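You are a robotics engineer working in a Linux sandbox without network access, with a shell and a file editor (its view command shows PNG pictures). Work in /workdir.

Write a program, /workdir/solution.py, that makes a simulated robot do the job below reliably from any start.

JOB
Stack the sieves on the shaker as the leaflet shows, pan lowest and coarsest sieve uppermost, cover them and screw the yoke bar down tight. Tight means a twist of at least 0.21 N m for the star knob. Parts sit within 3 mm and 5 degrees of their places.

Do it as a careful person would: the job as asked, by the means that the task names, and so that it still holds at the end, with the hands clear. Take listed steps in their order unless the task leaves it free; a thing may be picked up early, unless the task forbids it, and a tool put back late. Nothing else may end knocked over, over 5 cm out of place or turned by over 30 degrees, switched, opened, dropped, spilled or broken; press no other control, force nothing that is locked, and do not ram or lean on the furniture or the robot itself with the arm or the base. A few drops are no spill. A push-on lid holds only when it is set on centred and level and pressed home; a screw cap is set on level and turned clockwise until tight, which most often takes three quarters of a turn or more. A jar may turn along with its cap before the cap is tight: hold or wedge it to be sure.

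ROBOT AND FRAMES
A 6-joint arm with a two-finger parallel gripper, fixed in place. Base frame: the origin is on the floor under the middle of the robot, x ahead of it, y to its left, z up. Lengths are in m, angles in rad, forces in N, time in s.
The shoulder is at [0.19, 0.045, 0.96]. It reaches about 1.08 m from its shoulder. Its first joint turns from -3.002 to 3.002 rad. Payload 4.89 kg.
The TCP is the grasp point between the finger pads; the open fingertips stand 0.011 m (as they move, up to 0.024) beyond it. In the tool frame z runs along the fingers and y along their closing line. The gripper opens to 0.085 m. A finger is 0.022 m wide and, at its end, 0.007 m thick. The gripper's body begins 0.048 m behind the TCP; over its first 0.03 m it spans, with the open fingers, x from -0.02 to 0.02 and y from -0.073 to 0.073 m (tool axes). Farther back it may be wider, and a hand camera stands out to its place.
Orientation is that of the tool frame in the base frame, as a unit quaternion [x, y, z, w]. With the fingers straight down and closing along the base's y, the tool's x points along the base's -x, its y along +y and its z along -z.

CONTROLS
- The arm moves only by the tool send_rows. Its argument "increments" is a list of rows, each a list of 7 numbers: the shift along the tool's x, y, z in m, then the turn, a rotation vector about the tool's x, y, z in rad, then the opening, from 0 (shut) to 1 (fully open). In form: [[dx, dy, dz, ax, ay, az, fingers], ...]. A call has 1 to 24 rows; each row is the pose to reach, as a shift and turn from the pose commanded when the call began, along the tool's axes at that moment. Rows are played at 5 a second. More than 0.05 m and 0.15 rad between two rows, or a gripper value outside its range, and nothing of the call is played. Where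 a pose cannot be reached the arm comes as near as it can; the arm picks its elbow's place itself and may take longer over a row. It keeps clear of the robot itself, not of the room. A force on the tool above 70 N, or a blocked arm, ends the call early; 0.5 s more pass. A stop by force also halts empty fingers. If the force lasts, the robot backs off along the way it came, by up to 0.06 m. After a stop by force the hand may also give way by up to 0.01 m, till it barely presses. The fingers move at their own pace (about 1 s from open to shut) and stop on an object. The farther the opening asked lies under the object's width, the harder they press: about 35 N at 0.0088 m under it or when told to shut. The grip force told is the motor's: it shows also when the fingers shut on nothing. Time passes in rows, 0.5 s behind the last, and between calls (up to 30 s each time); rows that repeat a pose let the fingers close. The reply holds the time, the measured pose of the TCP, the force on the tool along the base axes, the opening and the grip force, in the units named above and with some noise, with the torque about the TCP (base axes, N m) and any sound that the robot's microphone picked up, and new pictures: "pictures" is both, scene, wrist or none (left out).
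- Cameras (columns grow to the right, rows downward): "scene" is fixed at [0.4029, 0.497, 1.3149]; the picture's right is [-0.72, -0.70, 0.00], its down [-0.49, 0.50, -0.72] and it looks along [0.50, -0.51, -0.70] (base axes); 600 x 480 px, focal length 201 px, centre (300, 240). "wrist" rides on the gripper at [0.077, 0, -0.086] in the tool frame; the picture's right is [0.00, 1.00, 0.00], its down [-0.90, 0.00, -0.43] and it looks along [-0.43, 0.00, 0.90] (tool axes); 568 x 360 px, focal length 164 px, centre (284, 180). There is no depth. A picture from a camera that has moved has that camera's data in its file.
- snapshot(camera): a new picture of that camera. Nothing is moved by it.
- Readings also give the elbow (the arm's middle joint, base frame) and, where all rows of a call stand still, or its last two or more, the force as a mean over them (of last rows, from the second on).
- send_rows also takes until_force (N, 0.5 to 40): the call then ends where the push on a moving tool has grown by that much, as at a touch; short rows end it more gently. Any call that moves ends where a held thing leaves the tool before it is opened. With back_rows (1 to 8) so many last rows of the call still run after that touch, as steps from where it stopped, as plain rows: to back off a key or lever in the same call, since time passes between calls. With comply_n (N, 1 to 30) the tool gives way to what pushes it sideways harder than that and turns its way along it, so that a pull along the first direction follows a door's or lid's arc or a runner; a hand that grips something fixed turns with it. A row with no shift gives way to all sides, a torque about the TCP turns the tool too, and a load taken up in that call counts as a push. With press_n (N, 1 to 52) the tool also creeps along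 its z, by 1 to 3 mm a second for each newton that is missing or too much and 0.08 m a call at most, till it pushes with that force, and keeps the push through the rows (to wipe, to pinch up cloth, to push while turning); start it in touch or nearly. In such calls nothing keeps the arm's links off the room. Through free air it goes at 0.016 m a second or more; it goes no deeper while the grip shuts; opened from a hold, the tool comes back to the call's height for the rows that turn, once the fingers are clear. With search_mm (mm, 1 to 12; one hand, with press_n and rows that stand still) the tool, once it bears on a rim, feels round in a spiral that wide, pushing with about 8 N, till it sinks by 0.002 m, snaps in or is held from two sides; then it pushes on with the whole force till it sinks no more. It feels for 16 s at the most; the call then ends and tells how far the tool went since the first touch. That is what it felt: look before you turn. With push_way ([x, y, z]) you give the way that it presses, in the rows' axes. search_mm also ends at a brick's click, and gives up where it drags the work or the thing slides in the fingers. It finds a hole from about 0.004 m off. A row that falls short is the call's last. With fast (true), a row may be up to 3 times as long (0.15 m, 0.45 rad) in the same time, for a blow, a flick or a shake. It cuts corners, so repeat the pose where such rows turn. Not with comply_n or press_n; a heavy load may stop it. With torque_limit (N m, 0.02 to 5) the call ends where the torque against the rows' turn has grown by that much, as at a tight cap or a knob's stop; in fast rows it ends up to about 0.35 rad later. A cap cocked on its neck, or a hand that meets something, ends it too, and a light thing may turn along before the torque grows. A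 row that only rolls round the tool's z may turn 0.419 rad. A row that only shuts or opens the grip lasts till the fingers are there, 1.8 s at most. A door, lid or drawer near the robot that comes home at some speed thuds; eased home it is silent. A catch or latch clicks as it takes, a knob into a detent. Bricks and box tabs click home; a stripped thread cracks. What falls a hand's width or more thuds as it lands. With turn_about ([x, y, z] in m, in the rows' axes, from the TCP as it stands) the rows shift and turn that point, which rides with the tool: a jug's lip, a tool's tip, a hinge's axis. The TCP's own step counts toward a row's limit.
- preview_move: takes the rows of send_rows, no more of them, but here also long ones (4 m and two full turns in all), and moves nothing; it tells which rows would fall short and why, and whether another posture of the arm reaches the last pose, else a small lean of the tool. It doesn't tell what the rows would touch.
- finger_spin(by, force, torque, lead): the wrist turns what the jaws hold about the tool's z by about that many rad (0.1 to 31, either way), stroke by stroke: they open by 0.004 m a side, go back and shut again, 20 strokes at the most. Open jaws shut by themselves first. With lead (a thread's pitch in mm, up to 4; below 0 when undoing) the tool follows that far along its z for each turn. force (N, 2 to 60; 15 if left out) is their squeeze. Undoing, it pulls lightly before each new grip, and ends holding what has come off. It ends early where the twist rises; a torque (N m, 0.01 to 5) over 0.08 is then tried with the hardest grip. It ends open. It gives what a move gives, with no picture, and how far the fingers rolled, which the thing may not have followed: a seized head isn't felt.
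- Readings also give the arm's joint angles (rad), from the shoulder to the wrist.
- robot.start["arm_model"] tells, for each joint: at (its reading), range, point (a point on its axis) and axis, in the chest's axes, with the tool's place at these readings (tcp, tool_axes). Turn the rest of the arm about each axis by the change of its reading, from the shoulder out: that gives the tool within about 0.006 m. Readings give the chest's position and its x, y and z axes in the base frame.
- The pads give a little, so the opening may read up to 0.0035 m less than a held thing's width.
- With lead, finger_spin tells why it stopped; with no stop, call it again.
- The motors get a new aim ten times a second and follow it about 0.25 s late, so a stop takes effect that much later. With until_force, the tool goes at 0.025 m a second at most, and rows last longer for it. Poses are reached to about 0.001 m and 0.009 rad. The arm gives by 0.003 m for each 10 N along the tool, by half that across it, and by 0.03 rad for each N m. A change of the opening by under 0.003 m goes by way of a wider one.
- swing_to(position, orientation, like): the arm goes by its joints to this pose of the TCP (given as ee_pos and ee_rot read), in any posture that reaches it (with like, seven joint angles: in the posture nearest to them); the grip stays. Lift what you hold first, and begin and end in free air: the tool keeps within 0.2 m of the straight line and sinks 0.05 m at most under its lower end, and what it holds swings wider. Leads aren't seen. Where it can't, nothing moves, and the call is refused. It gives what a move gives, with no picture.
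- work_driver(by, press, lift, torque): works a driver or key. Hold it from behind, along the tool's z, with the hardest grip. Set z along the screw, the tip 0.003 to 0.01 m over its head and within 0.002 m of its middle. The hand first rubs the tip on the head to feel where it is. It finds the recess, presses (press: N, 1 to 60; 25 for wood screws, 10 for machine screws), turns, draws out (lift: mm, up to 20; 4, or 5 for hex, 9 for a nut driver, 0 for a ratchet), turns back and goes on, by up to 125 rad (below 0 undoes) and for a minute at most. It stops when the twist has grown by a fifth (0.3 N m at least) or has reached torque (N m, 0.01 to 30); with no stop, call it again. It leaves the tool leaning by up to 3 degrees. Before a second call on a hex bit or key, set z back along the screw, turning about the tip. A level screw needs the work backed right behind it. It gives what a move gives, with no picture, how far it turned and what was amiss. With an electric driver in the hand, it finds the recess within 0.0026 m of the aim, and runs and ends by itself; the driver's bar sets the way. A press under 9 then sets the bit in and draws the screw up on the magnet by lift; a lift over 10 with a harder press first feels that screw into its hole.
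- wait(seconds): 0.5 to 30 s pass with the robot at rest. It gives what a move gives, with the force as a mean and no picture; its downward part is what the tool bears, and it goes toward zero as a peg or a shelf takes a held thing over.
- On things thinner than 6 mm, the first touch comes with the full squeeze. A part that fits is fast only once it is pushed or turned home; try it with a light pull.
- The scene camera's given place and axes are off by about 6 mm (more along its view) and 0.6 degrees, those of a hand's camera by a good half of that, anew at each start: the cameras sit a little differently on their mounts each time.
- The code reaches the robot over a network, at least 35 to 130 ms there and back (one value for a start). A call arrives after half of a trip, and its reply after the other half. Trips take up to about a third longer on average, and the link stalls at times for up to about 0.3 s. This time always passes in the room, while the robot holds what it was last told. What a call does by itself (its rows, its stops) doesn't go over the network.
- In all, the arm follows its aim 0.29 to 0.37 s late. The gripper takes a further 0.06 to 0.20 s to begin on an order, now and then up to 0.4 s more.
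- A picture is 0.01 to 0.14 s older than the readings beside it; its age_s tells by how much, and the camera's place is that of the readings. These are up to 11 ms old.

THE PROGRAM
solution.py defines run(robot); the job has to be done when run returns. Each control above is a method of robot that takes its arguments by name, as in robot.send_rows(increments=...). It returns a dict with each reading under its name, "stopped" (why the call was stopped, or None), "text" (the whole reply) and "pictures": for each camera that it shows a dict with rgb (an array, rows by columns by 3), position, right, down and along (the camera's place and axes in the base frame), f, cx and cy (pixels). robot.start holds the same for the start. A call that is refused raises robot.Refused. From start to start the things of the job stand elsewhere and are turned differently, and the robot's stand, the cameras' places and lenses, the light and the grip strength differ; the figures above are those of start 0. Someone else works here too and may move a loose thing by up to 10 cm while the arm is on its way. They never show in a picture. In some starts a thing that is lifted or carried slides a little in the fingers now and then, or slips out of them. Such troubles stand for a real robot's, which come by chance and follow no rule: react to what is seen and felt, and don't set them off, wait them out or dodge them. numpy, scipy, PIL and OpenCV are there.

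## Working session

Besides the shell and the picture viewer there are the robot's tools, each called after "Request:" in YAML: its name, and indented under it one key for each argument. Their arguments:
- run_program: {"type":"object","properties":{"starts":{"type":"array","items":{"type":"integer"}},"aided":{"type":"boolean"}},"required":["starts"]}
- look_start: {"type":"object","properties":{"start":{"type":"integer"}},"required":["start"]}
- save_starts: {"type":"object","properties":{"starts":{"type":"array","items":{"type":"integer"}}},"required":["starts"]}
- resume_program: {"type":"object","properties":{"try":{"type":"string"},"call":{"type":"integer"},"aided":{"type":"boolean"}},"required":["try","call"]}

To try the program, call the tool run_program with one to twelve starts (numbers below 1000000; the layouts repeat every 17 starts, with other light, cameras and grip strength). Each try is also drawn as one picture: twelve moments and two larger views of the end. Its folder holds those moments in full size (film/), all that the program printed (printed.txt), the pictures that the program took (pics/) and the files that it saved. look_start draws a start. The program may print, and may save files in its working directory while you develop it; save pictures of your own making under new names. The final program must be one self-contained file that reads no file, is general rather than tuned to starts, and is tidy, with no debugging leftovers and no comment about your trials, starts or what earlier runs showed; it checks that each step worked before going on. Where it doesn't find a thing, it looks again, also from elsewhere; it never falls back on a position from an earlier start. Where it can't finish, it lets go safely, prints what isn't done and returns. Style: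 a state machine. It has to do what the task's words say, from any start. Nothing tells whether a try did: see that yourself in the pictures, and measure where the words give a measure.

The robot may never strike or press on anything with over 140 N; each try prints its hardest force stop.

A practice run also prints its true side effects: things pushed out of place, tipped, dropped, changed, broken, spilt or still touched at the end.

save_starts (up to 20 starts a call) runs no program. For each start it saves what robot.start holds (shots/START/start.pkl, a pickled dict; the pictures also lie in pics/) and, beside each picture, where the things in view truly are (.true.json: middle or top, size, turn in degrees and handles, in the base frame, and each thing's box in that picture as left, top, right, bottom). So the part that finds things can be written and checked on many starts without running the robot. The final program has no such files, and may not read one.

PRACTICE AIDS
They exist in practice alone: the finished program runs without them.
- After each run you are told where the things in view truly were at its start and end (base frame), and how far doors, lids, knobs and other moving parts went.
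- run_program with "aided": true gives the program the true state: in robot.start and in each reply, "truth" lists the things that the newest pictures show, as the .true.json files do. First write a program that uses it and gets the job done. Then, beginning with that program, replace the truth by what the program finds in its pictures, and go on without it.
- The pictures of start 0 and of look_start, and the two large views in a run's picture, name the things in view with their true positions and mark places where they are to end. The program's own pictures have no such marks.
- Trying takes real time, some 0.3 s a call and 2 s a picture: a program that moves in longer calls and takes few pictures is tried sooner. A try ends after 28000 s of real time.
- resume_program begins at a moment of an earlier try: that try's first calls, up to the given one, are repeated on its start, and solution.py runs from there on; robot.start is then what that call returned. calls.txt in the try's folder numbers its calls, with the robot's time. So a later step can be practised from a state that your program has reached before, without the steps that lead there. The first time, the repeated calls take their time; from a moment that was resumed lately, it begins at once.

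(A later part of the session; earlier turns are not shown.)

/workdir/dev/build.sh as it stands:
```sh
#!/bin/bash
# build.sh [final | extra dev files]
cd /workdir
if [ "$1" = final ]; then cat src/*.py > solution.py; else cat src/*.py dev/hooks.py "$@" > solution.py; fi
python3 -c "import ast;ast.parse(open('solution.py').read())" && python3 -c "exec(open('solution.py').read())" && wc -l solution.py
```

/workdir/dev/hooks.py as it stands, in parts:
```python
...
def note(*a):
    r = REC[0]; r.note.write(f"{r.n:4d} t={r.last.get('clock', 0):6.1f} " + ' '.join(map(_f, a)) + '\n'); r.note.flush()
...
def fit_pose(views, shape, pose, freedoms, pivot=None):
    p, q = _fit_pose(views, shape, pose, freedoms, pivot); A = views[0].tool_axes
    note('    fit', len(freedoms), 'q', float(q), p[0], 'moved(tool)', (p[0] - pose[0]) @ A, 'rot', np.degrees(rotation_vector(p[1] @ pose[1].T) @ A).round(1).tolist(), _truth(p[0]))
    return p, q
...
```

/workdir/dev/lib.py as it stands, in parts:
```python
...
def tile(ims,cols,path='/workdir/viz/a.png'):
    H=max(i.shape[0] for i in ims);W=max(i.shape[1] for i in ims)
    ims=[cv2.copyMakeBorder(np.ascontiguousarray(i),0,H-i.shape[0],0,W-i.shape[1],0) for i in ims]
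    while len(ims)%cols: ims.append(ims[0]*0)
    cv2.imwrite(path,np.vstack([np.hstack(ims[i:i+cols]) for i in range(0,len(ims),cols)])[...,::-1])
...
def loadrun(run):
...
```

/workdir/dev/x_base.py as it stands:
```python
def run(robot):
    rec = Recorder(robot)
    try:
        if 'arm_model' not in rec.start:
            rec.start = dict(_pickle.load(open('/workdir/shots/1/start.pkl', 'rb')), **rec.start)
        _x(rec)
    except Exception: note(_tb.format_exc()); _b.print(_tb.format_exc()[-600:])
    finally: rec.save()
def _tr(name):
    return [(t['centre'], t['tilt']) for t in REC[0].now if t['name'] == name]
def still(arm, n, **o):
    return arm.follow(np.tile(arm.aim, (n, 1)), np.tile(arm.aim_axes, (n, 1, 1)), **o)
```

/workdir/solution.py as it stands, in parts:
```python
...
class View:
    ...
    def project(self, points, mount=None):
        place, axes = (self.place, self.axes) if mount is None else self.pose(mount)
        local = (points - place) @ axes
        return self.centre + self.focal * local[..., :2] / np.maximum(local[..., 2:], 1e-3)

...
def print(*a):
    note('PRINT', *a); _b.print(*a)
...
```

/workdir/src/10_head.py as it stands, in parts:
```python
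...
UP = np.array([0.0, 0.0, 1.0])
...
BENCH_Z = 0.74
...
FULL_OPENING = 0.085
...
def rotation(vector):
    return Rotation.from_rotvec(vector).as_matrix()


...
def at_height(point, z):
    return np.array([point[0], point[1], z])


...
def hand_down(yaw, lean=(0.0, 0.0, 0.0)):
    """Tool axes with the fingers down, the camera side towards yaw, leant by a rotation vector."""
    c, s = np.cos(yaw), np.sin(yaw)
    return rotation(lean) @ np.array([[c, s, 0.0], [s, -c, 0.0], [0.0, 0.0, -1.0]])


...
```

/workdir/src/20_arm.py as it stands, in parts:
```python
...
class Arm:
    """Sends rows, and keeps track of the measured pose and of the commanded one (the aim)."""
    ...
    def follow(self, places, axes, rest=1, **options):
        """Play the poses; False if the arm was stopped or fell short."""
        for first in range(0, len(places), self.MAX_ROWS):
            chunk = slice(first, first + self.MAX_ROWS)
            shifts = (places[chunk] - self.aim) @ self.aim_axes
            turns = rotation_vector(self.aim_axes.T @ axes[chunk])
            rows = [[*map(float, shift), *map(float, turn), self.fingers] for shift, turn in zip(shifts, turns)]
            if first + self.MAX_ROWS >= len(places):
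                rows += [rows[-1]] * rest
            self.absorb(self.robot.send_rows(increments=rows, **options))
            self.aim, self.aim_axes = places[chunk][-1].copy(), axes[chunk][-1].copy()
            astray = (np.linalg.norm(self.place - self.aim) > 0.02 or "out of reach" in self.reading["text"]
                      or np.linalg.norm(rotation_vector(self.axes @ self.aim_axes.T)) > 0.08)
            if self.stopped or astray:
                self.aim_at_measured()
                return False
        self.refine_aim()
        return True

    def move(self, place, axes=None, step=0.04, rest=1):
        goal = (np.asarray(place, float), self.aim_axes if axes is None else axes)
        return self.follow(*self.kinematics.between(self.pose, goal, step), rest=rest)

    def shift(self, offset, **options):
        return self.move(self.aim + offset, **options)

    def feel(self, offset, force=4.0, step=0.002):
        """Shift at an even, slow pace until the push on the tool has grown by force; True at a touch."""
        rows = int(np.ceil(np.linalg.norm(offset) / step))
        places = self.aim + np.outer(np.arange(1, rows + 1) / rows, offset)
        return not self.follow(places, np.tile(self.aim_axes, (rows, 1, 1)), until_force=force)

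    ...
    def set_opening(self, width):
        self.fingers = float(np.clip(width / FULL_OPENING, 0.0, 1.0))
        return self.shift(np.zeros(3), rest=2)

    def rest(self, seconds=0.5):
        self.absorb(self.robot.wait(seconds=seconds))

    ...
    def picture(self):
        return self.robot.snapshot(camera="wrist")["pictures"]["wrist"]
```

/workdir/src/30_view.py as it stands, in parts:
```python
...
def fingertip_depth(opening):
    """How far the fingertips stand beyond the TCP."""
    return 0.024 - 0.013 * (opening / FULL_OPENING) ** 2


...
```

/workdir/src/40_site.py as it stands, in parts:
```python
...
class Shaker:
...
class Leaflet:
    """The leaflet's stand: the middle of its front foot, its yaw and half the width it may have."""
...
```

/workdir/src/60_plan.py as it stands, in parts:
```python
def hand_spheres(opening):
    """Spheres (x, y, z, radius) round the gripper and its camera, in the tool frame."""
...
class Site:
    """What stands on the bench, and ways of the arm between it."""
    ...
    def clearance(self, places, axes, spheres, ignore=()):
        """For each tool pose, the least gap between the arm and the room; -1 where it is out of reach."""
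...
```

```bash
cd /workdir && for r in 0 2 4; do echo "#### $r"; grep -n -B6 -A7 "slipped" runs/018_start$r/dev_log.txt | grep -v "== choose" | cut -c1-230 | sed 's/moved(tool)/mv/; s/send_rows//; s/the commanded pose.*sound/sound/' | tr -d ',' | head -75; done | cut -d- -f2- | head -c 16000
```

```text
#### 0
  22 t=  42.2 == approach pan
  27 t=  75.4     fit 2 q 0.642 [1.0062 -0.2606 0.7400] mv [-0.0005 -0.0004 0.0002] rot [0.0 0.0 0.0] truth catch pan d=[-0.0008 0.0004 -0.0005] tilt 0
  27 t=  75.4 == grasp pan
  31 t=  81.6     fit 2 q 0.599 [1.0113 -0.2588 0.7400] mv [-0.0050 0.0009 0.0018] rot [0.0 0.0 0.0] truth catch pan d=[-0.0007 0.0002 -0.0005] tilt 1
  31 t=  81.6     fit 4 q 0.641 [1.0122 -0.2586 0.7405] mv [-0.0011 0.0001 -0.0001] rot [-0.0 -1.4 -0.0] truth catch pan d=[0.0002 0.0004 -0.0000] tilt 1
  32 t=  83.7      {} stopped: stopped in row 7: the held thing left the tool; sound: None [1.0001 -0.2215 0.8289] 0.000 [0.3 -0.8 0.4] [0.01 -0.02 -0.01] 
11:  34 t=  86.4 PRINT pan: it slipped out of the fingers
  34 t=  86.4 == approach pan
  37 t=  90.0     fit 2 q 0.596 [1.0115 -0.2582 0.7400] mv [-0.0019 -0.0011 0.0011] rot [0.0 0.0 0.0] truth catch pan d=[-0.0005 0.0008 -0.0005] tilt 0
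  37 t=  90.0 == grasp pan
  41 t=  96.2     fit 2 q 0.449 [1.0153 -0.2589 0.7400] mv [-0.0033 0.0006 0.0019] rot [0.0 0.0 0.0] truth catch pan d=[-0.0037 0.0021 -0.0005] tilt 1
  41 t=  96.2     fit 4 q 0.589 [1.0189 -0.2600 0.7401] mv [-0.0033 0.0002 0.0017] rot [-0.0 -0.7 0.0] truth catch pan d=[-0.0001 0.0010 -0.0004] tilt 1
  42 t=  98.5 == carry pan
  42 t=  98.5 == set_down pan
-
 188 t= 396.5     cpu 2.106
 188 t= 396.5 == grasp yoke bar
 192 t= 404.4     fit 3 q 0.587 [0.7956 -0.1504 0.7400] mv [-0.0003 0.0002 0.0000] rot [0.0 -0.0 0.2] truth yoke bar d=[-0.0004 -0.0004 0.0000] tilt 0
 192 t= 404.4     fit 4 q 0.963 [0.7955 -0.1506 0.7376] mv [-0.0001 -0.0000 0.0024] rot [-0.0 -0.0 0.0] truth yoke bar d=[-0.0005 -0.0006 -0.0024] tilt 0
 193 t= 406.8 == carry yoke bar
 194 t= 411.7      {} stopped: stopped in row 22: the held thing left the tool; sound: None [0.6132 -0.1072 0.8163] 0.000 [1.5 -0.3 -1.1] [0.08 0.12 0.0] 
133: 196 t= 414.4 PRINT yoke bar: it slipped out of the fingers
 196 t= 414.4 == approach yoke bar
 199 t= 420.2     fit 3 q 0.288 [0.6016 -0.0946 0.7400] mv [-0.0069 0.0000 0.0000] rot [0.0 0.0 6.0] truth yoke bar d=[-0.0904 0.0854 0.0000] tilt 0
 199 t= 420.2     fit 3 q 0.227 [0.5766 -0.1889 0.7400] mv [0.0008 0.0004 -0.0000] rot [-0.0 -0.0 -1.5] truth yoke bar d=[-0.1154 -0.0089 0.0000] tilt 0
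 199 t= 420.2     fit 3 q 0.781 [0.6912 -0.1805 0.7400] mv [0.0013 -0.0004 -0.0000] rot [0.0 0.0 0.6] truth yoke bar d=[-0.0008 -0.0005 0.0000] tilt 0
 202 t= 428.1     fit 3 q 0.750 [0.6924 -0.1802 0.7400] mv [-0.0006 -0.0010 0.0000] rot [0.0 -0.0 -0.9] truth yoke bar d=[0.0004 -0.0002 0.0000] tilt 0
 202 t= 428.1     cpu 3.567
 202 t= 428.1 == grasp yoke bar
 206 t= 435.5     fit 3 q 0.550 [0.6927 -0.1801 0.7400] mv [-0.0001 0.0002 0.0000] rot [-0.0 0.0 -0.1] truth yoke bar d=[0.0007 -0.0011 0.0000] tilt 0
 206 t= 435.5     fit 4 q 0.890 [0.6927 -0.1801 0.7379] mv [-0.0001 0.0000 0.0021] rot [-0.0 -0.1 0.0] truth yoke bar d=[0.0007 -0.0011 -0.0021] tilt 0
 207 t= 437.9 == carry yoke bar
 208 t= 440.5      {} stopped: stopped in row 11: the held thing left the tool; sound: None [0.5734 -0.0687 0.8172] 0.000 [0.5 -0.6 0.1] [-0.01 0.02 -0.03] 
145: 210 t= 443.3 PRINT yoke bar: it slipped out of the fingers
 210 t= 443.3 == approach yoke bar
 213 t= 445.5     fit 3 q 0.273 [0.5282 -0.0865 0.7400] mv [0.0020 0.0021 0.0000] rot [0.0 -0.0 1.3] truth yoke bar d=[-0.1068 0.0385 0.0000] tilt 0
 213 t= 445.5     fit 3 q 0.828 [0.6340 -0.1248 0.7400] mv [-0.0012 -0.0001 0.0000] rot [-0.0 0.0 -0.4] truth yoke bar d=[-0.0010 0.0002 0.0000] tilt 0
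 216 t= 450.3     fit 3 q 0.797 [0.6355 -0.1259 0.7400] mv [-0.0007 -0.0008 0.0000] rot [-0.0 0.0 -0.4] truth yoke bar d=[0.0005 -0.0009 0.0000] tilt 0
 216 t= 450.3     cpu 2.705
 216 t= 450.3 == grasp yoke bar
 220 t= 457.6     fit 3 q 0.537 [0.6356 -0.1254 0.7400] mv [0.0002 0.0004 -0.0000] rot [-0.0 0.0 -0.2] truth yoke bar d=[-0.0004 -0.0004 0.0000] tilt 0
-
 234 t= 489.4     fit 2 q 1.000 [0.4707 0.1650 0.7400] mv [-0.0001 -0.0001 0.0000] rot [0.0 0.0 0.0] truth star knob d=[-0.0003 0.0000 0.0000] tilt 0
 234 t= 489.4 == grasp star knob
 238 t= 495.4     fit 2 q 1.000 [0.4700 0.1634 0.7400] mv [0.0007 -0.0016 0.0000] rot [0.0 0.0 0.0] truth star knob d=[-0.0010 -0.0006 0.0000] tilt 0
 238 t= 495.4     fit 4 q 1.000 [0.4710 0.1634 0.7386] mv [-0.0010 -0.0000 0.0014] rot [-0.0 0.5 -0.0] truth star knob d=[-0.0000 -0.0006 -0.0014] tilt 0
 239 t= 497.7 == carry star knob
 240 t= 500.3      {} stopped: stopped in row 10: the held thing left the tool; sound: None [0.4082 0.0966 0.8169] 0.000 [0.5 -1.0 -1.0] [0.01 0.05 -0.01] 
171: 242 t= 503.0 PRINT star knob: it slipped out of the fingers
 242 t= 503.0 == approach star knob
 245 t= 505.2     fit 2 q 0.400 [0.4175 0.1682 0.7400] mv [-0.0013 -0.0003 -0.0000] rot [0.0 0.0 0.0] truth star knob d=[-0.0035 -0.0028 0.0000] tilt 180
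 245 t= 505.2     fit 2 q 0.117 [0.2753 0.0791 0.7400] mv [-0.0064 -0.0015 -0.0000] rot [0.0 0.0 0.0] truth star knob d=[-0.0817 -0.0819 0.0000] tilt 0
 245 t= 505.2 PRINT star knob: it is not where it was
 245 t= 505.2 == search star knob
 267 t= 547.4     cpu 12.557
 267 t= 547.4     [('' [0.358 0.162] 0.76) ('' [0.422 0.172] 0.56)] [0.6701 0.0337 0.0000] [0.0017 0.0009 0.0027 -0.0041 -0.0034 -0.0037]
#### 2
  78 t= 180.7 == approach grit sieve
  82 t= 191.2     fit 2 q 0.710 [0.3971 0.3743 0.7400] mv [-0.0030 -0.0006 0.0000] rot [0.0 0.0 0.0] truth grit sieve d=[-0.0009 0.0003 -0.0005] tilt 0
  82 t= 191.2 == grasp grit sieve
  86 t= 197.4     fit 2 q 0.598 [0.3967 0.3742 0.7400] mv [0.0004 0.0002 -0.0000] rot [0.0 0.0 0.0] truth grit sieve d=[-0.0013 0.0002 -0.0005] tilt 0
  86 t= 197.4     fit 4 q 0.707 [0.3981 0.3741 0.7385] mv [-0.0011 -0.0010 0.0015] rot [-0.0 -0.9 0.0] truth grit sieve d=[0.0001 0.0001 -0.0020] tilt 0
  87 t= 199.8      {} stopped: stopped in row 7: the held thing left the tool; sound: None [0.3718 0.4043 0.8289] 0.000 [-1.0 0.2 0.1] [0.01 0.01 -0.01] 
56:  89 t= 202.5 PRINT grit sieve: it slipped out of the fingers
  89 t= 202.5 == approach grit sieve
  92 t= 204.7     fit 2 q 0.737 [0.3971 0.3742 0.7400] mv [-0.0020 -0.0010 0.0000] rot [0.0 0.0 0.0] truth grit sieve d=[-0.0009 0.0002 -0.0005] tilt 0
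  92 t= 204.7 == grasp grit sieve
  96 t= 210.8     fit 2 q 0.624 [0.3937 0.3760 0.7400] mv [0.0014 0.0036 0.0000] rot [0.0 0.0 0.0] truth grit sieve d=[-0.0013 0.0000 -0.0005] tilt 0
  96 t= 210.8     fit 4 q 0.754 [0.3951 0.3759 0.7384] mv [-0.0010 -0.0010 0.0016] rot [0.0 -0.7 0.0] truth grit sieve d=[0.0001 -0.0001 -0.0021] tilt 0
  97 t= 213.1 == carry grit sieve
  99 t= 223.4 == seat grit sieve
-
 129 t= 281.8     fit 2 q 1.000 [0.5343 -0.0629 0.7400] mv [-0.0013 -0.0008 -0.0000] rot [0.0 0.0 0.0] truth sieve cover d=[-0.0007 0.0001 0.0005] tilt 0
 129 t= 281.8 == grasp cover
 133 t= 288.0     fit 2 q 0.644 [0.5343 -0.0625 0.7400] mv [0.0001 0.0004 0.0000] rot [0.0 0.0 0.0] truth sieve cover d=[-0.0007 0.0005 0.0005] tilt 0
 133 t= 288.0     fit 4 q 0.950 [0.5348 -0.0629 0.7384] mv [-0.0007 -0.0002 0.0016] rot [0.0 -0.0 0.0] truth sieve cover d=[-0.0002 0.0001 -0.0011] tilt 0
 134 t= 290.3 == carry cover
 135 t= 293.1      {} stopped: stopped in row 12: the held thing left the tool; sound: None [0.5509 -0.0417 0.9721] 0.000 [0.0 0.1 0.7] [-0.03 -0.01 -0.02] 
94: 137 t= 295.8 PRINT cover: it slipped out of the fingers
 137 t= 295.8 == approach cover
 140 t= 299.9     fit 2 q 0.930 [0.5428 -0.0541 0.7400] mv [-0.0007 -0.0009 0.0000] rot [0.0 0.0 0.0] truth sieve cover d=[-0.0002 -0.0001 0.0005] tilt 0
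 143 t= 303.9     fit 2 q 0.901 [0.5426 -0.0541 0.7400] mv [-0.0013 0.0014 0.0000] rot [0.0 0.0 0.0] truth sieve cover d=[-0.0004 -0.0001 0.0005] tilt 0
 143 t= 303.9 == grasp cover
 147 t= 310.1     fit 2 q 0.627 [0.5425 -0.0548 0.7400] mv [0.0001 -0.0007 -0.0000] rot [0.0 0.0 0.0] truth sieve cover d=[-0.0005 0.0002 0.0005] tilt 0
 147 t= 310.1     fit 4 q 0.970 [0.5433 -0.0549 0.7381] mv [-0.0008 -0.0001 0.0019] rot [0.0 -0.3 0.0] truth sieve cover d=[0.0003 0.0001 -0.0014] tilt 0
 148 t= 312.4 == carry cover
-
 162 t= 343.2     cpu 2.241
 162 t= 343.2 == grasp yoke bar
 166 t= 351.2     fit 3 q 0.500 [0.9514 -0.1558 0.7400] mv [0.0002 0.0006 0.0000] rot [0.0 -0.0 0.1] truth yoke bar d=[-0.0006 0.0002 0.0000] tilt 0
 166 t= 351.2     fit 4 q 0.870 [0.9518 -0.1553 0.7376] mv [-0.0006 -0.0000 0.0024] rot [-0.0 -0.6 0.0] truth yoke bar d=[-0.0002 0.0007 -0.0024] tilt 0
 167 t= 353.6 == carry yoke bar
 168 t= 356.2      {} stopped: stopped in row 10: the held thing left the tool; sound: None [0.8232 -0.1767 0.8174] 0.000 [-0.6 -0.5 1.5] [0.02 -0.05 0.01] 
119: 170 t= 358.9 PRINT yoke bar: it slipped out of the fingers
 170 t= 358.9 == approach yoke bar
 173 t= 363.1     fit 3 q 0.170 [0.8780 -0.1604 0.7400] mv [-0.0044 0.0038 0.0000] rot [0.0 -0.0 3.4] truth yoke bar d=[-0.0130 0.0046 0.0000] tilt 0
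 173 t= 363.1     fit 3 q 0.237 [0.8094 -0.2558 0.7400] mv [0.0010 -0.0003 -0.0000] rot [0.0 -0.0 0.6] truth yoke bar d=[-0.0816 -0.0908 0.0000] tilt 0
 173 t= 363.1     fit 3 q 0.227 [0.6654 -0.0552 0.7400] mv [0.0044 0.0012 -0.0000] rot [0.0 -0.0 1.9] truth catch pan d=[0.0304 -0.1242 -0.0535] tilt 0
 173 t= 363.1 PRINT yoke bar: it is not where it was
 173 t= 363.1 == search yoke bar
 195 t= 403.9     cpu 13.314
-
 225 t= 487.0 == seat star knob
 226 t= 487.0     fit 4 q 1.000 [0.6785 0.0271 0.9808] mv [0.0009 0.0002 0.0111] rot [-0.0 0.4 -0.0] truth star knob d=[-0.0005 0.0001 -0.0002] tilt 1
 226 t= 487.0     grip SLID [1.6 0.2 36.8] [-0.7 0.0] truth star knob d=[-0.0020 0.0003 0.0013] tilt 1
 226 t= 487.0 PRINT star knob: it has slid too far in the fingers
 226 t= 487.0 == set_down star knob
 227 t= 491.7      {} stopped: stopped in row 20: the held thing left the tool; sound: None [0.5245 0.2129 0.9018] 0.000 [0.9 -0.1 -1.4] [-0.02 0.09 -0.02] 
156: 229 t= 494.4 PRINT star knob: it slipped out of the fingers
 229 t= 494.4 == approach star knob
 232 t= 497.6 PRINT star knob: it is not where it was
 232 t= 497.6 == search star knob
 254 t= 540.8     cpu 12.623
 254 t= 540.8     [('' [0.485 0.292] 0.78) ('' [0.579 0.4] 0.58)] [0.6349 0.0698 0.0000] [-0.0013 -0.0033 -0.0046 0.0002 0.0013 0.0005]
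 254 t= 540.8 == approach star knob
#### 4
  58 t= 138.3     fit 2 q 0.794 [0.5271 0.2877 0.7400] mv [-0.0012 -0.0006 0.0000] rot [0.0 0.0 0.0] truth dust sieve d=[-0.0009 0.0007 -0.0005] tilt 0
  58 t= 138.3 == grasp dust sieve
  62 t= 144.5     fit 2 q 0.897 [0.5255 0.2895 0.7400] mv [0.0009 0.0023 0.0000] rot [0.0 0.0 0.0] truth dust sieve d=[-0.0005 0.0015 -0.0005] tilt 0
  62 t= 144.5     fit 4 q 0.906 [0.5262 0.2892 0.7392] mv [-0.0005 -0.0006 0.0008] rot [0.0 -0.4 0.0] truth dust sieve d=[0.0002 0.0012 -0.0013] tilt 0
  63 t= 146.6 == carry dust sieve
  64 t= 149.7      {} stopped: stopped in row 11: the held thing left the tool; sound: None [0.5131 0.3254 0.9771] 0.000 [0.4 -0.3 0.1] [0.01 -0.06 0.0] 
35:  66 t= 152.3 PRINT dust sieve: it slipped out of the fingers
  66 t= 152.3 == approach dust sieve
  69 t= 156.2     fit 2 q 0.838 [0.5086 0.2854 0.7400] mv [-0.0008 -0.0010 0.0000] rot [0.0 0.0 0.0] truth dust sieve d=[-0.0004 0.0014 -0.0005] tilt 0
  72 t= 158.6     fit 2 q 0.798 [0.5085 0.2850 0.7400] mv [0.0002 -0.0003 0.0000] rot [0.0 0.0 0.0] truth dust sieve d=[-0.0005 0.0010 -0.0005] tilt 0
  72 t= 158.6 == grasp dust sieve
  76 t= 164.6     fit 2 q 0.840 [0.5077 0.2860 0.7400] mv [0.0004 0.0012 0.0000] rot [0.0 0.0 0.0] truth dust sieve d=[-0.0013 0.0010 -0.0005] tilt 0
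  76 t= 164.6     fit 4 q 0.853 [0.5084 0.2857 0.7392] mv [-0.0006 -0.0006 0.0008] rot [0.0 -0.4 -0.0] truth dust sieve d=[-0.0006 0.0007 -0.0013] tilt 0
  77 t= 166.7 == carry dust sieve
-
  91 t= 198.5     fit 2 q 0.865 [0.5468 -0.0172 0.7400] mv [-0.0024 -0.0009 -0.0000] rot [0.0 0.0 0.0] truth sand sieve d=[-0.0002 0.0008 -0.0005] tilt 0
  91 t= 198.5 == grasp sand sieve
  95 t= 204.3     fit 2 q 0.864 [0.5473 -0.0175 0.7400] mv [-0.0004 -0.0004 -0.0000] rot [0.0 0.0 0.0] truth sand sieve d=[-0.0007 0.0015 -0.0005] tilt 0
  95 t= 204.3     fit 4 q 0.898 [0.5480 -0.0181 0.7389] mv [-0.0006 -0.0008 0.0011] rot [-0.0 -0.2 -0.0] truth sand sieve d=[-0.0000 0.0009 -0.0016] tilt 0
  96 t= 206.5 == carry sand sieve
  97 t= 209.2      {} stopped: stopped in row 9: the held thing left the tool; sound: None [0.5385 0.0208 0.9551] 0.000 [0.3 -0.2 0.2] [0.0 -0.06 0.0] 
59:  99 t= 211.8 PRINT sand sieve: it slipped out of the fingers
  99 t= 211.8 == approach sand sieve
 102 t= 215.1     fit 2 q 0.776 [0.5420 0.0174 0.7400] mv [-0.0021 -0.0005 0.0000] rot [0.0 0.0 0.0] truth sand sieve d=[-0.0000 0.0004 -0.0005] tilt 0
 105 t= 218.8     fit 2 q 0.826 [0.5416 0.0174 0.7400] mv [-0.0011 -0.0004 0.0000] rot [0.0 0.0 0.0] truth sand sieve d=[-0.0004 0.0004 -0.0005] tilt 0
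 105 t= 218.8 == grasp sand sieve
 109 t= 224.7     fit 2 q 0.816 [0.5409 0.0196 0.7400] mv [-0.0001 0.0023 0.0000] rot [0.0 0.0 0.0] truth sand sieve d=[-0.0011 0.0016 -0.0005] tilt 0
 109 t= 224.7     fit 4 q 0.921 [0.5418 0.0190 0.7386] mv [-0.0006 -0.0009 0.0014] rot [0.0 -0.3 -0.0] truth sand sieve d=[-0.0002 0.0010 -0.0019] tilt 0
 110 t= 226.9 == carry sand sieve
```

```bash
cd /workdir && stat -c '%y %n' solution.py runs/018_start*/dev_log.txt runs/018_start*/pics/000_scene.png | cut -c12-19,36-; cat > /tmp/a.py <<'EOF'
exec(open('/workdir/dev/lib.py').read())
ims=[]
for run,ns in (('runs/018_start0',(234,245,271,297)),('runs/018_start2',(226,258,284))):
    L,V,sh,lf=loadrun(run)
    for n in ns:
        v=min(V,key=lambda v:abs(v.n-n))
        T=[t for t in v.truth if t['name']=='star knob']
        if not T: continue
        t=min(T,key=lambda t:np.linalg.norm(v.tool_place-t['centre'])); print(run,v.n,t)
        c=v.project(np.array(t['centre'])).round().astype(int); x0,y0=np.clip(c-35,0,[498,290])
        ims.append(cv2.resize(v.raw[y0:y0+70,x0:x0+70],None,fx=5,fy=5,interpolation=cv2.INTER_CUBIC))
tile(ims,4)
EOF
python3 /tmp/a.py | cut -c1-330
```

```text
19:55:32 solution.py
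20:22:25 runs/018_start0/dev_log.txt
20:21:41 runs/018_start2/dev_log.txt
20:11:15 runs/018_start3/dev_log.txt
20:12:44 runs/018_start4/dev_log.txt
00:00:00 runs/018_start0/pics/000_scene.png
00:00:00 runs/018_start2/pics/000_scene.png
00:00:00 runs/018_start3/pics/000_scene.png
00:00:00 runs/018_start4/pics/000_scene.png
runs/018_start0 234 {'name': 'star knob', 'centre': [0.471, 0.165, 0.749], 'size': [0.032, 0.032, 0.018], 'yaw': -11.0, 'tilt': 0, 'foot_top_z': [0.74, 0.758]}
runs/018_start0 245 {'name': 'star knob', 'centre': [0.421, 0.171, 0.749], 'size': [0.032, 0.032, 0.018], 'yaw': 17.0, 'tilt': 180, 'foot_top_z': [0.74, 0.758]}
runs/018_start0 272 {'name': 'star knob', 'centre': [0.421, 0.171, 0.749], 'size': [0.032, 0.032, 0.018], 'yaw': 17.0, 'tilt': 180, 'foot_top_z': [0.74, 0.758]}
runs/018_start0 299 {'name': 'star knob', 'centre': [0.421, 0.171, 0.749], 'size': [0.032, 0.032, 0.018], 'yaw': 17.0, 'tilt': 180, 'foot_top_z': [0.74, 0.758]}
runs/018_start2 226 {'name': 'star knob', 'centre': [0.679, 0.027, 0.99], 'size': [0.032, 0.032, 0.018], 'yaw': 35.0, 'tilt': 1, 'foot_top_z': [0.981, 1.0]}
runs/018_start2 259 {'name': 'star knob', 'centre': [0.484, 0.292, 0.749], 'size': [0.032, 0.032, 0.018], 'yaw': -5.0, 'tilt': 0, 'foot_top_z': [0.74, 0.758]}
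runs/018_start2 291 {'name': 'star knob', 'centre': [0.679, 0.026, 0.975], 'size': [0.032, 0.032, 0.018], 'yaw': -62.0, 'tilt': 0, 'foot_top_z': [0.966, 0.984]}
```

View /workdir/viz/a.png

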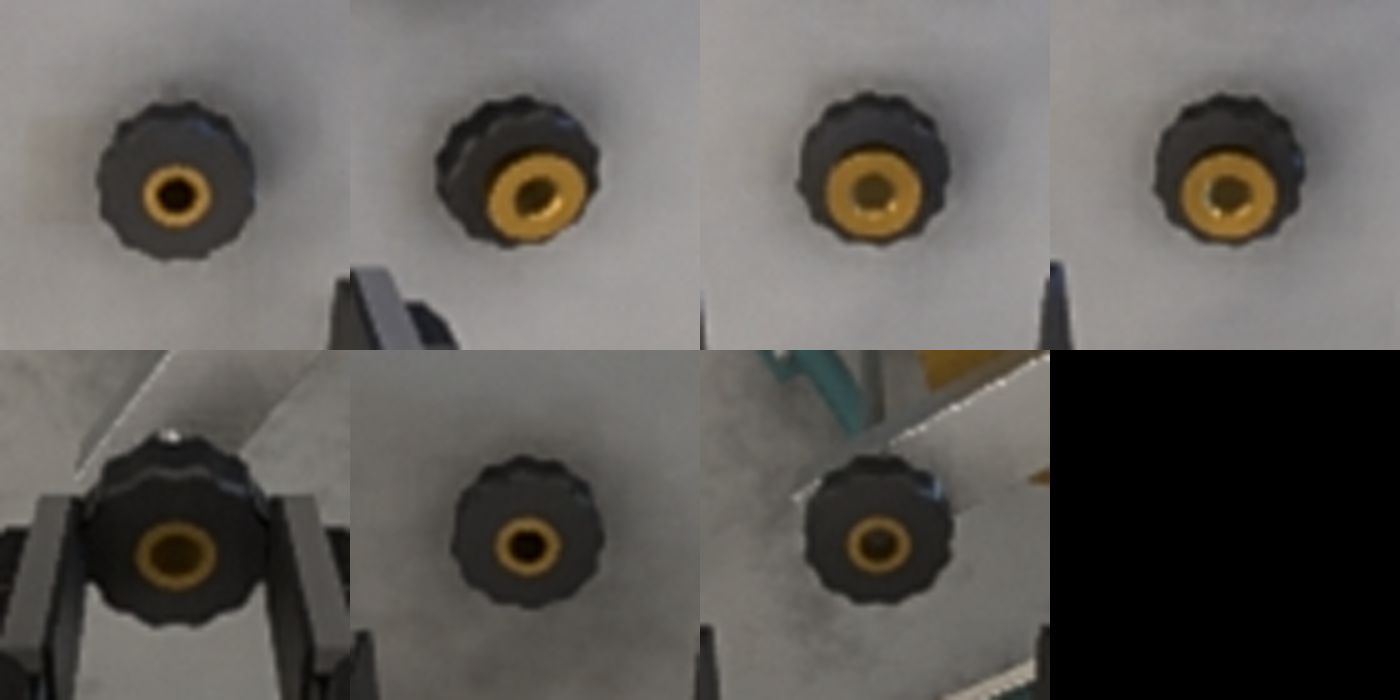

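```bash
cd /workdir && grep -h "SLID\|not in\|PRINT" runs/018_start[0234]/dev_log.txt | grep -v "not where\|not seen" | cut -c1-150; grep -c "press sank" runs/018_start*/dev_log.txt; grep "==\|press\|finger_spin" runs/018_start3/dev_log.txt | grep -v "choose\|approach\|grasp\|carry\|inspect" | cut -c1-260 | tail -52 | sed "s/{'by.*1.25}//" | tr -d ','; cat > /tmp/a.py <<'EOF'
exec(open('/workdir/dev/lib.py').read())
ims=[]
L,V,sh,lf=loadrun('runs/018_start2')
k=0
for v in V:
    T=[t for t in v.truth if t['name']=='star knob' and t['centre'][1]>.39]
    if T and v.tag=='approach' and k<2: print(v.n,T); ims.append(v.raw); k+=1
L,V,sh,lf=loadrun('runs/018_start4')
for n,e in enumerate(L):
    pass
tile(ims,2)
EOF
python3 /tmp/a.py | cut -c1-330
```

```text
  34 t=  86.4 PRINT pan: it slipped out of the fingers
  95 t= 210.7     grip SLID [-0.4, -40.5, 39.8] [0.3, 0.2] truth sand sieve d=[-0.0007 -0.0016 -0.0010] tilt 0
 134 t= 290.1 PRINT gravel sieve: the fingers did not get hold of it
 196 t= 414.4 PRINT yoke bar: it slipped out of the fingers
 210 t= 443.3 PRINT yoke bar: it slipped out of the fingers
 242 t= 503.0 PRINT star knob: it slipped out of the fingers
  33 t=  85.3     grip SLID [0.3, -39.9, 41.2] [-0.5, -0.1] truth catch pan d=[-0.0011 0.0006 -0.0007] tilt 0
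  52 t= 127.0     grip SLID [1.2, -38.4, 42.6] [-0.5, -0.0] truth dust sieve d=[-0.0005 0.0015 0.0008] tilt 0
  71 t= 166.1     grip SLID [1.8, -39.6, 38.6] [-0.1, -0.0] truth sand sieve d=[-0.0012 0.0004 0.0002] tilt 0
  89 t= 202.5 PRINT grit sieve: it slipped out of the fingers
 137 t= 295.8 PRINT cover: it slipped out of the fingers
 151 t= 318.6     grip SLID [0.9, -0.1, 35.4] [0.9, -0.0] truth sieve cover d=[-0.0012 0.0007 0.0001] tilt 0
 170 t= 358.9 PRINT yoke bar: it slipped out of the fingers
 226 t= 487.0     grip SLID [1.6, 0.2, 36.8] [-0.7, 0.0] truth star knob d=[-0.0020 0.0003 0.0013] tilt 1
 226 t= 487.0 PRINT star knob: it has slid too far in the fingers
 229 t= 494.4 PRINT star knob: it slipped out of the fingers
  53 t= 129.2     grip SLID [1.9, -38.5, 37.6] [-0.8, 0.1] truth dust sieve d=[-0.0003 0.0010 0.0001] tilt 0
  72 t= 167.9     grip SLID [0.5, -38.7, 39.5] [-0.5, -0.1] truth sand sieve d=[-0.0004 0.0004 0.0001] tilt 0
  91 t= 212.3     grip SLID [1.5, -38.5, 37.3] [-1.8, 0.2] truth grit sieve d=[-0.0005 0.0016 0.0011] tilt 0
 214 t= 624.5     grip SLID [-1.2, -0.3, 26.5] [0.3, -0.2] truth star knob d=[-0.0012 0.0001 -0.0004] tilt 0
  66 t= 152.3 PRINT dust sieve: it slipped out of the fingers
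  80 t= 175.5     grip SLID [1.0, -39.5, 37.7] [-0.7, 0.2] truth dust sieve d=[-0.0005 0.0012 -0.0009] tilt 0
  99 t= 211.8 PRINT sand sieve: it slipped out of the fingers
 132 t= 274.0     grip SLID [0.3, -39.3, 39.6] [0.1, -0.1] truth grit sieve d=[-0.0006 0.0012 0.0003] tilt 0
 149 t= 305.2 PRINT gravel sieve: the fingers did not get hold of it
 186 t= 386.9     grip SLID [0.2, -39.5, 39.4] [-0.2, 0.1] truth gravel sieve d=[-0.0012 -0.0005 -0.0004] tilt 0
 192 t= 398.4     grip SLID [0.4, -39.3, 44.0] [-0.2, 0.1] truth gravel sieve d=[-0.0011 0.0000 0.0001] tilt 0
 230 t= 477.7     grip SLID [2.3, -0.3, 25.1] [-0.7, 0.0] truth yoke bar d=[-0.0006 0.0008 0.0008] tilt 0
runs/018_start0/dev_log.txt:17
runs/018_start2/dev_log.txt:19
runs/018_start3/dev_log.txt:22
runs/018_start4/dev_log.txt:22
   0 t=   0.0 == survey pan
  33 t=  87.9 == seat pan
  37 t=  95.1     press sank 5.700 foot-seat [-0.4 0.9 0.1] F [-0.77 0.77 1.45]
  38 t=  98.2     press sank 0.000 foot-seat [-0.4 0.9 0.1] F [-0.16 0.59 2.62]
  52 t= 129.2 == seat dust sieve
  56 t= 136.6     press sank 5.500 foot-seat [0.3 1.1 0.3] F [0.13 1.56 1.48]
  57 t= 139.7     press sank 0.000 foot-seat [0.2 1.2 0.4] F [-0.31 0.23 3.21]
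  71 t= 167.9 == seat sand sieve
  75 t= 176.2     press sank 0.100 foot-seat [-0.1 0.0 -0.0] F [-0.16 -0.06 2.7]
  76 t= 179.3     press sank 0.000 foot-seat [-0.1 0.0 -0.0] F [0.0 0.14 2.86]
  90 t= 212.3 == seat grit sieve
  94 t= 220.3     press sank 0.500 foot-seat [0.5 -0.1 1.7] F [0.19 0.13 2.32]
  95 t= 223.4     press sank 0.000 foot-seat [0.5 -0.2 1.7] F [0.47 0.23 2.74]
 109 t= 250.4 == seat gravel sieve
 113 t= 258.6     press sank 0.000 foot-seat [0.4 -0.0 0.2] F [-0.05 0.15 2.62]
 114 t= 261.7     press sank 0.000 foot-seat [0.4 -0.0 0.2] F [0.05 -0.15 2.67]
 128 t= 288.0 == seat cover
 132 t= 295.9     press sank 0.100 foot-seat [0.5 0.5 -0.0] F [-0.71 0.12 2.92]
 133 t= 299.0     press sank 0.000 foot-seat [0.5 0.5 -0.0] F [-0.46 0.1 3.42]
 145 t= 320.2 == set_down yoke bar
 159 t= 354.1 == seat yoke bar
 163 t= 363.2     press sank 0.000 foot-seat [0.1 0.0 0.2] F [-0.29 0.06 2.46]
 164 t= 366.4     press sank 0.100 foot-seat [0.2 -0.1 0.1] F [-0.28 0.22 2.29]
 178 t= 397.5 == seat star knob
 182 t= 403.9     press sank 3.500 foot-seat [-1.7 0.9 -0.2] F [-0.96 1.37 2.71]
 183 t= 407.0     press sank 0.000 foot-seat [-1.7 0.9 -0.2] F [-0.49 0.51 4.13]
 188 t= 415.6     press sank 0.000 foot-seat [-1.7 0.9 -0.2] F [-0.43 0.2 3.39]
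 188 t= 415.6 == screw star knob
 189 t= 481.5     finger_spin  stopped:  sound: None [0.7138 0.0611 0.9980] 0.046 [0.2 0.2 0.2] [0.01 0.02 0.02] fingers rolled: 18.326 | strokes: 7
 190 t= 547.2     finger_spin  stopped:  sound: None [0.7144 0.0610 0.9950] 0.047 [0.6 -1.2 0.1] [-0.01 0.01 -0.01] fingers rolled: 15.708 | strokes: 6
 191 t= 582.5     finger_spin  stopped: the twist at the wrist rose to the torque asked for sound: None [0.7147 0.0608 0.9945] 0.047 [0.1 -0.2 0.0] [0.0 0.0 0.04] fingers rolled: 3.56 | strokes: 4 | 
 205 t= 610.4 == seat star knob
 209 t= 617.0     press sank 0.100 foot-seat [0.8 0.1 3.9] F [-0.3 -0.13 3.39]
 210 t= 620.1     press sank 0.000 foot-seat [0.9 0.1 3.9] F [-0.34 0.22 3.57]
 217 t= 631.6     press sank 0.000 foot-seat [-0.8 0.9 -0.5] F [-0.89 0.52 3.77]
 218 t= 634.7     press sank 0.000 foot-seat [-0.8 0.9 -0.5] F [-0.54 0.25 3.81]
 223 t= 643.0     press sank 0.000 foot-seat [-0.8 0.9 -0.5] F [-1.12 -0.1 3.94]
 223 t= 643.0 == screw star knob
 224 t= 710.6     finger_spin  stopped:  sound: None [0.6265 0.1488 0.9978] 0.046 [0.3 -0.2 0.3] [-0.01 -0.01 0.02] fingers rolled: 18.326 | strokes: 7
 225 t= 775.6     finger_spin  stopped:  sound: None [0.6261 0.1482 0.9958] 0.047 [0.2 -0.9 0.6] [-0.01 -0.01 0.0] fingers rolled: 15.708 | strokes: 6
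 226 t= 811.9     finger_spin  stopped: the twist at the wrist rose to the torque asked for sound: None [0.6266 0.1486 0.9956] 0.047 [0.1 0.5 0.3] [0.02 0.03 0.01] fingers rolled: 3.997 | strokes: 4 
 229 t= 815.0 == tighten 
 232 t= 835.6     finger_spin  stopped: the twist at the wrist rose to the torque asked for sound: None [0.7139 0.0614 0.9919] 0.047 [0.1 0.3 -1.0] [-0.01 -0.04 -0.02] fingers rolled: 0.0 | strokes: 
 234 t= 838.6 == finish 
232 [{'name': 'star knob', 'centre': [0.58, 0.406, 0.749], 'size': [0.032, 0.032, 0.018], 'yaw': -58.0, 'tilt': 180, 'foot_top_z': [0.74, 0.758]}]
259 [{'name': 'star knob', 'centre': [0.58, 0.406, 0.749], 'size': [0.032, 0.032, 0.018], 'yaw': -58.0, 'tilt': 180, 'foot_top_z': [0.74, 0.758]}]
```

View /workdir/runs/018_start2/film.png

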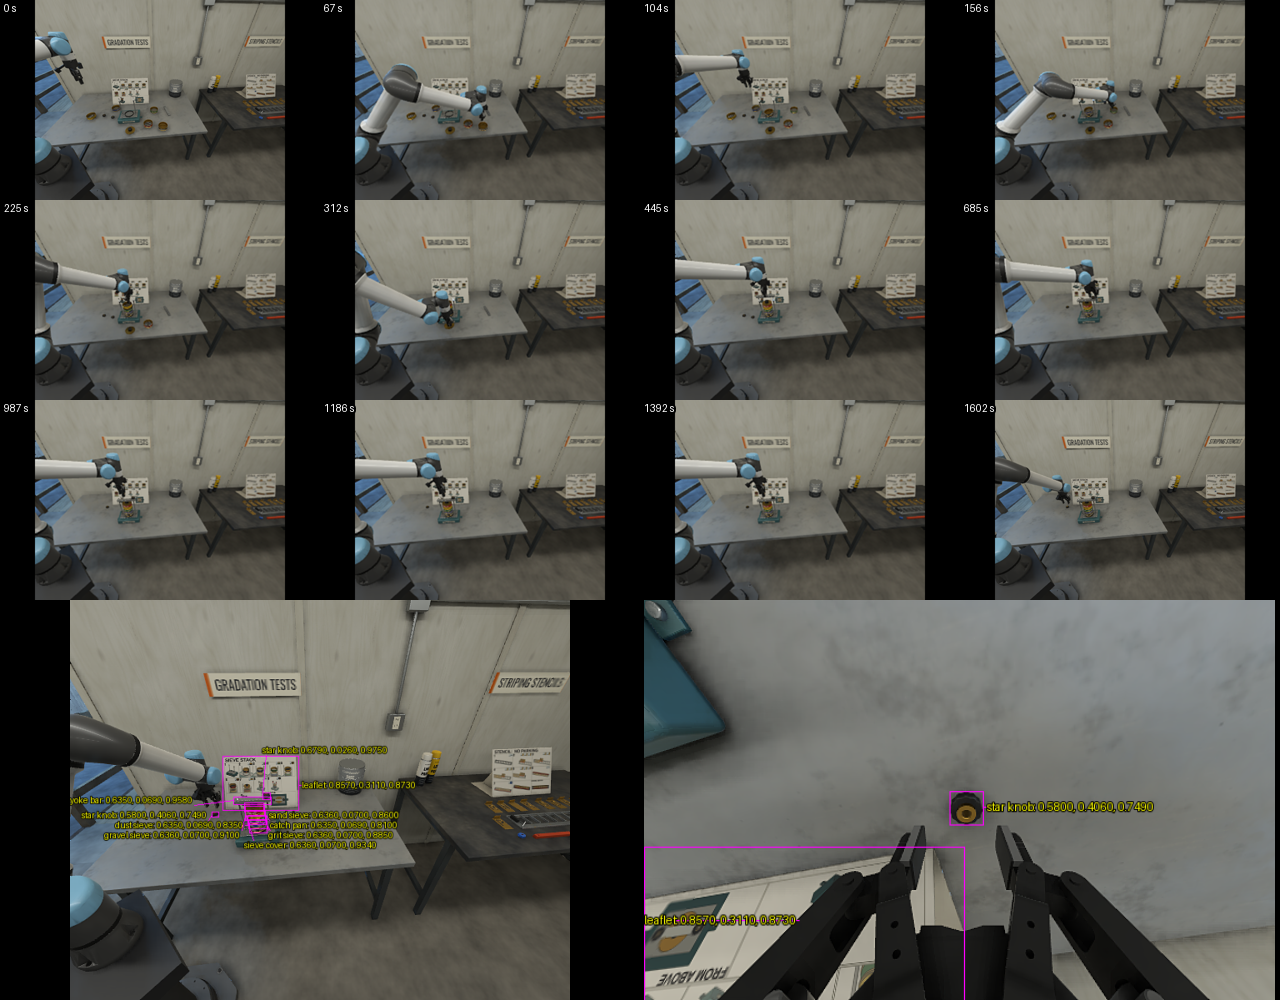

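```bash
cd /workdir && for r in 0 4; do grep -B5 -A8 "did not get hold" runs/018_start$r/dev_log.txt | cut -c1-200 | tr -d ','; echo; done; grep -h "fit 2" runs/018_start[0234]/dev_log.txt | awk '{for(i=1;i<=NF;i++) if($i=="q") q=$(i+1); for(i=1;i<=NF;i++) if($i=="truth") n=$(i+1)$(i+2); a[n]=a[n]" "substr(q,2,3)} END{for(k in a) print k, a[k]}'; cat > dev/x_flip.py <<'EOF'
def _k():
    return min([t for t in REC[0].now if t['name'] == 'star knob'], key=lambda t: np.linalg.norm(np.array(t['centre'][:2]) - [0.421, 0.171]))
def _x(robot):
    arm = Arm(robot); K = arm.kinematics
    site = Site(K, Shaker(np.array([0.6701, 0.0337, 0.0]), -np.pi / 4), Leaflet(np.array([0.85, 0.22, 0.74]), -np.pi / 4, 0.25))
    def tool(yaw, pitch): return hand_down(yaw) @ rotation([0, np.radians(pitch), 0])
    G = np.array([0.421, 0.171, 0.745]); tip = fingertip_depth(0.032)
    for yaw in np.radians(np.arange(0, 360, 30)):
        out = []
        for pitch in (-60, -30, 30, 60):
            A = tool(yaw, pitch); P = G + UP * 0.012 - A[:, 2] * tip
            out.append(round(float(site.clearance(P[None], A[None], hand_spheres(0.05))[0]), 3))
        note('yaw', round(np.degrees(yaw)), out, 'cam z', tool(yaw, 30)[2, 0])
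    yaw = np.radians(120)
    # camera side down first
    sgn = 1 if tool(yaw, 30)[2, 0] < 0 else -1
    def quarter(G, yaw, first):
        A1, A2 = tool(yaw, 30 * sgn), tool(yaw, -60 * sgn)
        local = np.array([0.0065, 0, tip - 0.002]) if first else np.array([0.0, 0, tip - 0.004])
        P1 = G - A1 @ local
        arm.fingers = 0.05 / FULL_OPENING
        arm.move(P1 + UP * 0.06, A1); arm.picture(); note('hover', _k(), arm.reading['joint angles'])
        arm.feel(P1 - arm.aim, 6.0, 0.003); arm.set_opening(0.0); arm.picture(); note('held', arm.opening, _k())
        arm.shift(UP * 0.03)
        G2 = at_height(G, BENCH_Z + (0.016 if first else 0.013)); P2 = G2 - A2 @ local
        arm.move(P2 + UP * 0.02, A2); arm.picture(); note('turned', arm.opening, _k(), arm.reading['joint angles'])
        arm.feel(-UP * 0.025, 3.0, 0.002); note('touch', arm.place - P2)
        arm.set_opening(0.036); arm.picture(); note('eased', _k())
        arm.set_opening(0.05); arm.shift(UP * 0.06); arm.rest(2); arm.picture(); note('left', _k())
    quarter(G, yaw, True)
    for y in (0, 60, -60):
        c = np.array(_k()['centre']); A = tool(yaw + np.radians(y), 0); arm.move(c + UP * 0.085, A); arm.picture()
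    c = np.array(_k()['centre'])
    quarter(at_height(c, 0.756), yaw, False)
EOF
dev/build.sh dev/x_base.py dev/x_flip.py
```

```text
 124 t= 271.2 == choose gravel sieve
 124 t= 271.2 == approach gravel sieve
 128 t= 280.6     fit 2 q 0.720 [0.8685 -0.3790 0.7400] moved(tool) [-0.0004 -0.0012 -0.0000] rot [0.0 0.0 0.0] truth gravel sieve d=[-0.0005 -0.0000 -0.0005] tilt 0
 128 t= 280.6 == grasp gravel sieve
 132 t= 286.6     fit 2 q 0.120 [0.8697 -0.3828 0.7400] moved(tool) [-0.0012 -0.0038 -0.0000] rot [0.0 0.0 0.0] truth gravel sieve d=[-0.0333 0.0742 -0.0005] tilt 0
 134 t= 290.1 PRINT gravel sieve: the fingers did not get hold of it
 134 t= 290.1 == approach gravel sieve
 137 t= 292.5     fit 2 q 0.641 [0.9020 -0.4552 0.7400] moved(tool) [-0.0022 -0.0008 -0.0000] rot [0.0 0.0 0.0] truth gravel sieve d=[-0.0010 0.0018 -0.0005] tilt 0
 140 t= 296.8     fit 2 q 0.648 [0.9033 -0.4563 0.7400] moved(tool) [-0.0015 -0.0003 0.0006] rot [0.0 0.0 0.0] truth gravel sieve d=[0.0003 0.0007 -0.0005] tilt 0
 140 t= 296.8 == grasp gravel sieve
 144 t= 303.4     fit 2 q 0.614 [0.9077 -0.4571 0.7400] moved(tool) [-0.0040 0.0015 0.0015] rot [0.0 0.0 0.0] truth gravel sieve d=[-0.0003 0.0019 -0.0005] tilt 1
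 144 t= 303.4     fit 4 q 0.702 [0.9084 -0.4581 0.7396] moved(tool) [-0.0009 -0.0005 0.0008] rot [0.0 -0.8 0.0] truth gravel sieve d=[0.0004 0.0009 -0.0009] tilt 1
 145 t= 305.7 == carry gravel sieve
 145 t= 305.7 == set_down gravel sieve

 139 t= 288.3 == choose gravel sieve
 139 t= 288.3 == approach gravel sieve
 143 t= 296.0     fit 2 q 0.876 [0.6887 -0.0835 0.7400] moved(tool) [-0.0018 -0.0008 0.0000] rot [0.0 0.0 0.0] truth gravel sieve d=[-0.0003 0.0015 -0.0005] tilt 0
 143 t= 296.0 == grasp gravel sieve
 147 t= 302.0     fit 2 q 0.082 [0.6893 -0.0820 0.7400] moved(tool) [0.0000 0.0016 -0.0000] rot [0.0 0.0 0.0] truth gravel sieve d=[-0.0447 0.0620 -0.0005] tilt 0
 149 t= 305.2 PRINT gravel sieve: the fingers did not get hold of it
 149 t= 305.2 == approach gravel sieve
 152 t= 307.3     fit 2 q 0.432 [0.7256 -0.1337 0.7400] moved(tool) [-0.0041 -0.0056 0.0000] rot [0.0 0.0 0.0] truth gravel sieve d=[-0.0084 0.0103 -0.0005] tilt 0
 152 t= 307.3 PRINT gravel sieve: it is not where it was
 152 t= 307.3 == search gravel sieve
 174 t= 348.5     cpu 11.769
 174 t= 348.5     [('' [0.421 0.124] 0.74) ('' [0.853 -0.082] 1.0) ('' [0.397 0.396] 0.77) ('' [0.423 0.458] 0.74) ('gravel sieve' [0.733 -0.144] 0.52)] [0.6348 0.1404 0.0000] [0.00
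 174 t= 348.5 == choose gravel sieve
 174 t= 348.5 == approach gravel sieve

sandsieve  .80 .73 .68 .70 .80 .79 .62 .69 .59 .86 .86 .77 .82 .81 .84
gritsieve  .70 .67 .63 .75 .71 .59 .73 .62 .81 .65 .63 .58 .79 .75 .79
dustsieve  .73 .62 .65 .72 .68 .73 .72 .65 .62 .79 .89 .83 .79 .84 .75
starknob  .00 .00 .40 .11 .40 .36 .00 .00 .00 .43 .43 .38 .38 .40 .41 .38 .33 .00 .00 .00 .00 .00 .45 .16 .41 .36 .35 .31 .41 .13 .36 .46 .40 .12 .35 .30 .40 .33 .40 .30 .43 .38 .38 .27 .38 .18 .35 .44 .81 .96 .00 .83 .96 .00 .00 .00 .00 .00 .00 .00
sievecover  .99 .63 .79 .00 .64 .93 .90 .62 .84 .88 .68 .60 .00 .80 .91
gravelsieve  .72 .12 .64 .64 .61 .80 .69 .64 .73 .75 .68 .66 .72 .69 .87 .08 .43 .85 .83 .77
catchpan  .64 .59 .59 .44 .74 .79 .65 .74 .82 .67 .63 .71 .47 .64 .70 .90 .82 .60
1600 solution.py
```

Request:
resume_program:
  try: "018_start0"
  call: 245
  aided: true

```text
start 0: the program ran to its end; ended at 570 s after 36 calls; force stops 0; side effects: none; picture: runs/019_start0/film.png
truly, at the start (base frame, m): catch pan middle [1.007, -0.261, 0.757], turned -133.0 degrees; dust sieve middle [0.507, 0.257, 0.757], turned -138.0 degrees; sand sieve middle [0.621, -0.176, 0.757], turned -120.0 degrees; grit sieve middle [0.572, 0.362, 0.757], turned -165.0 degrees; gravel sieve middle [0.869, -0.379, 0.757], turned -61.0 degrees; sieve cover middle [0.539, -0.06, 0.755], turned -42.0 degrees; yoke bar middle [0.796, -0.15, 0.748], turned 73.0 degrees; star knob middle [0.471, 0.165, 0.749], turned -11.0 degrees; star knob middle [0.357, 0.161, 0.749], turned 127.0 degrees
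truly, at the end (base frame, m): catch pan middle [0.671, 0.034, 0.81], turned -145.0 degrees; dust sieve middle [0.671, 0.034, 0.835], turned 148.0 degrees; sand sieve middle [0.672, 0.034, 0.86], turned -171.0 degrees; grit sieve middle [0.672, 0.034, 0.885], turned 108.0 degrees; gravel sieve middle [0.671, 0.033, 0.91], turned -40.0 degrees; sieve cover middle [0.671, 0.033, 0.934], turned -52.0 degrees; yoke bar middle [0.669, 0.033, 0.958], turned 135.0 degrees; star knob middle [0.418, 0.165, 0.749], turned 22.0 degrees; star knob middle [0.357, 0.161, 0.749], turned 127.0 degrees
```

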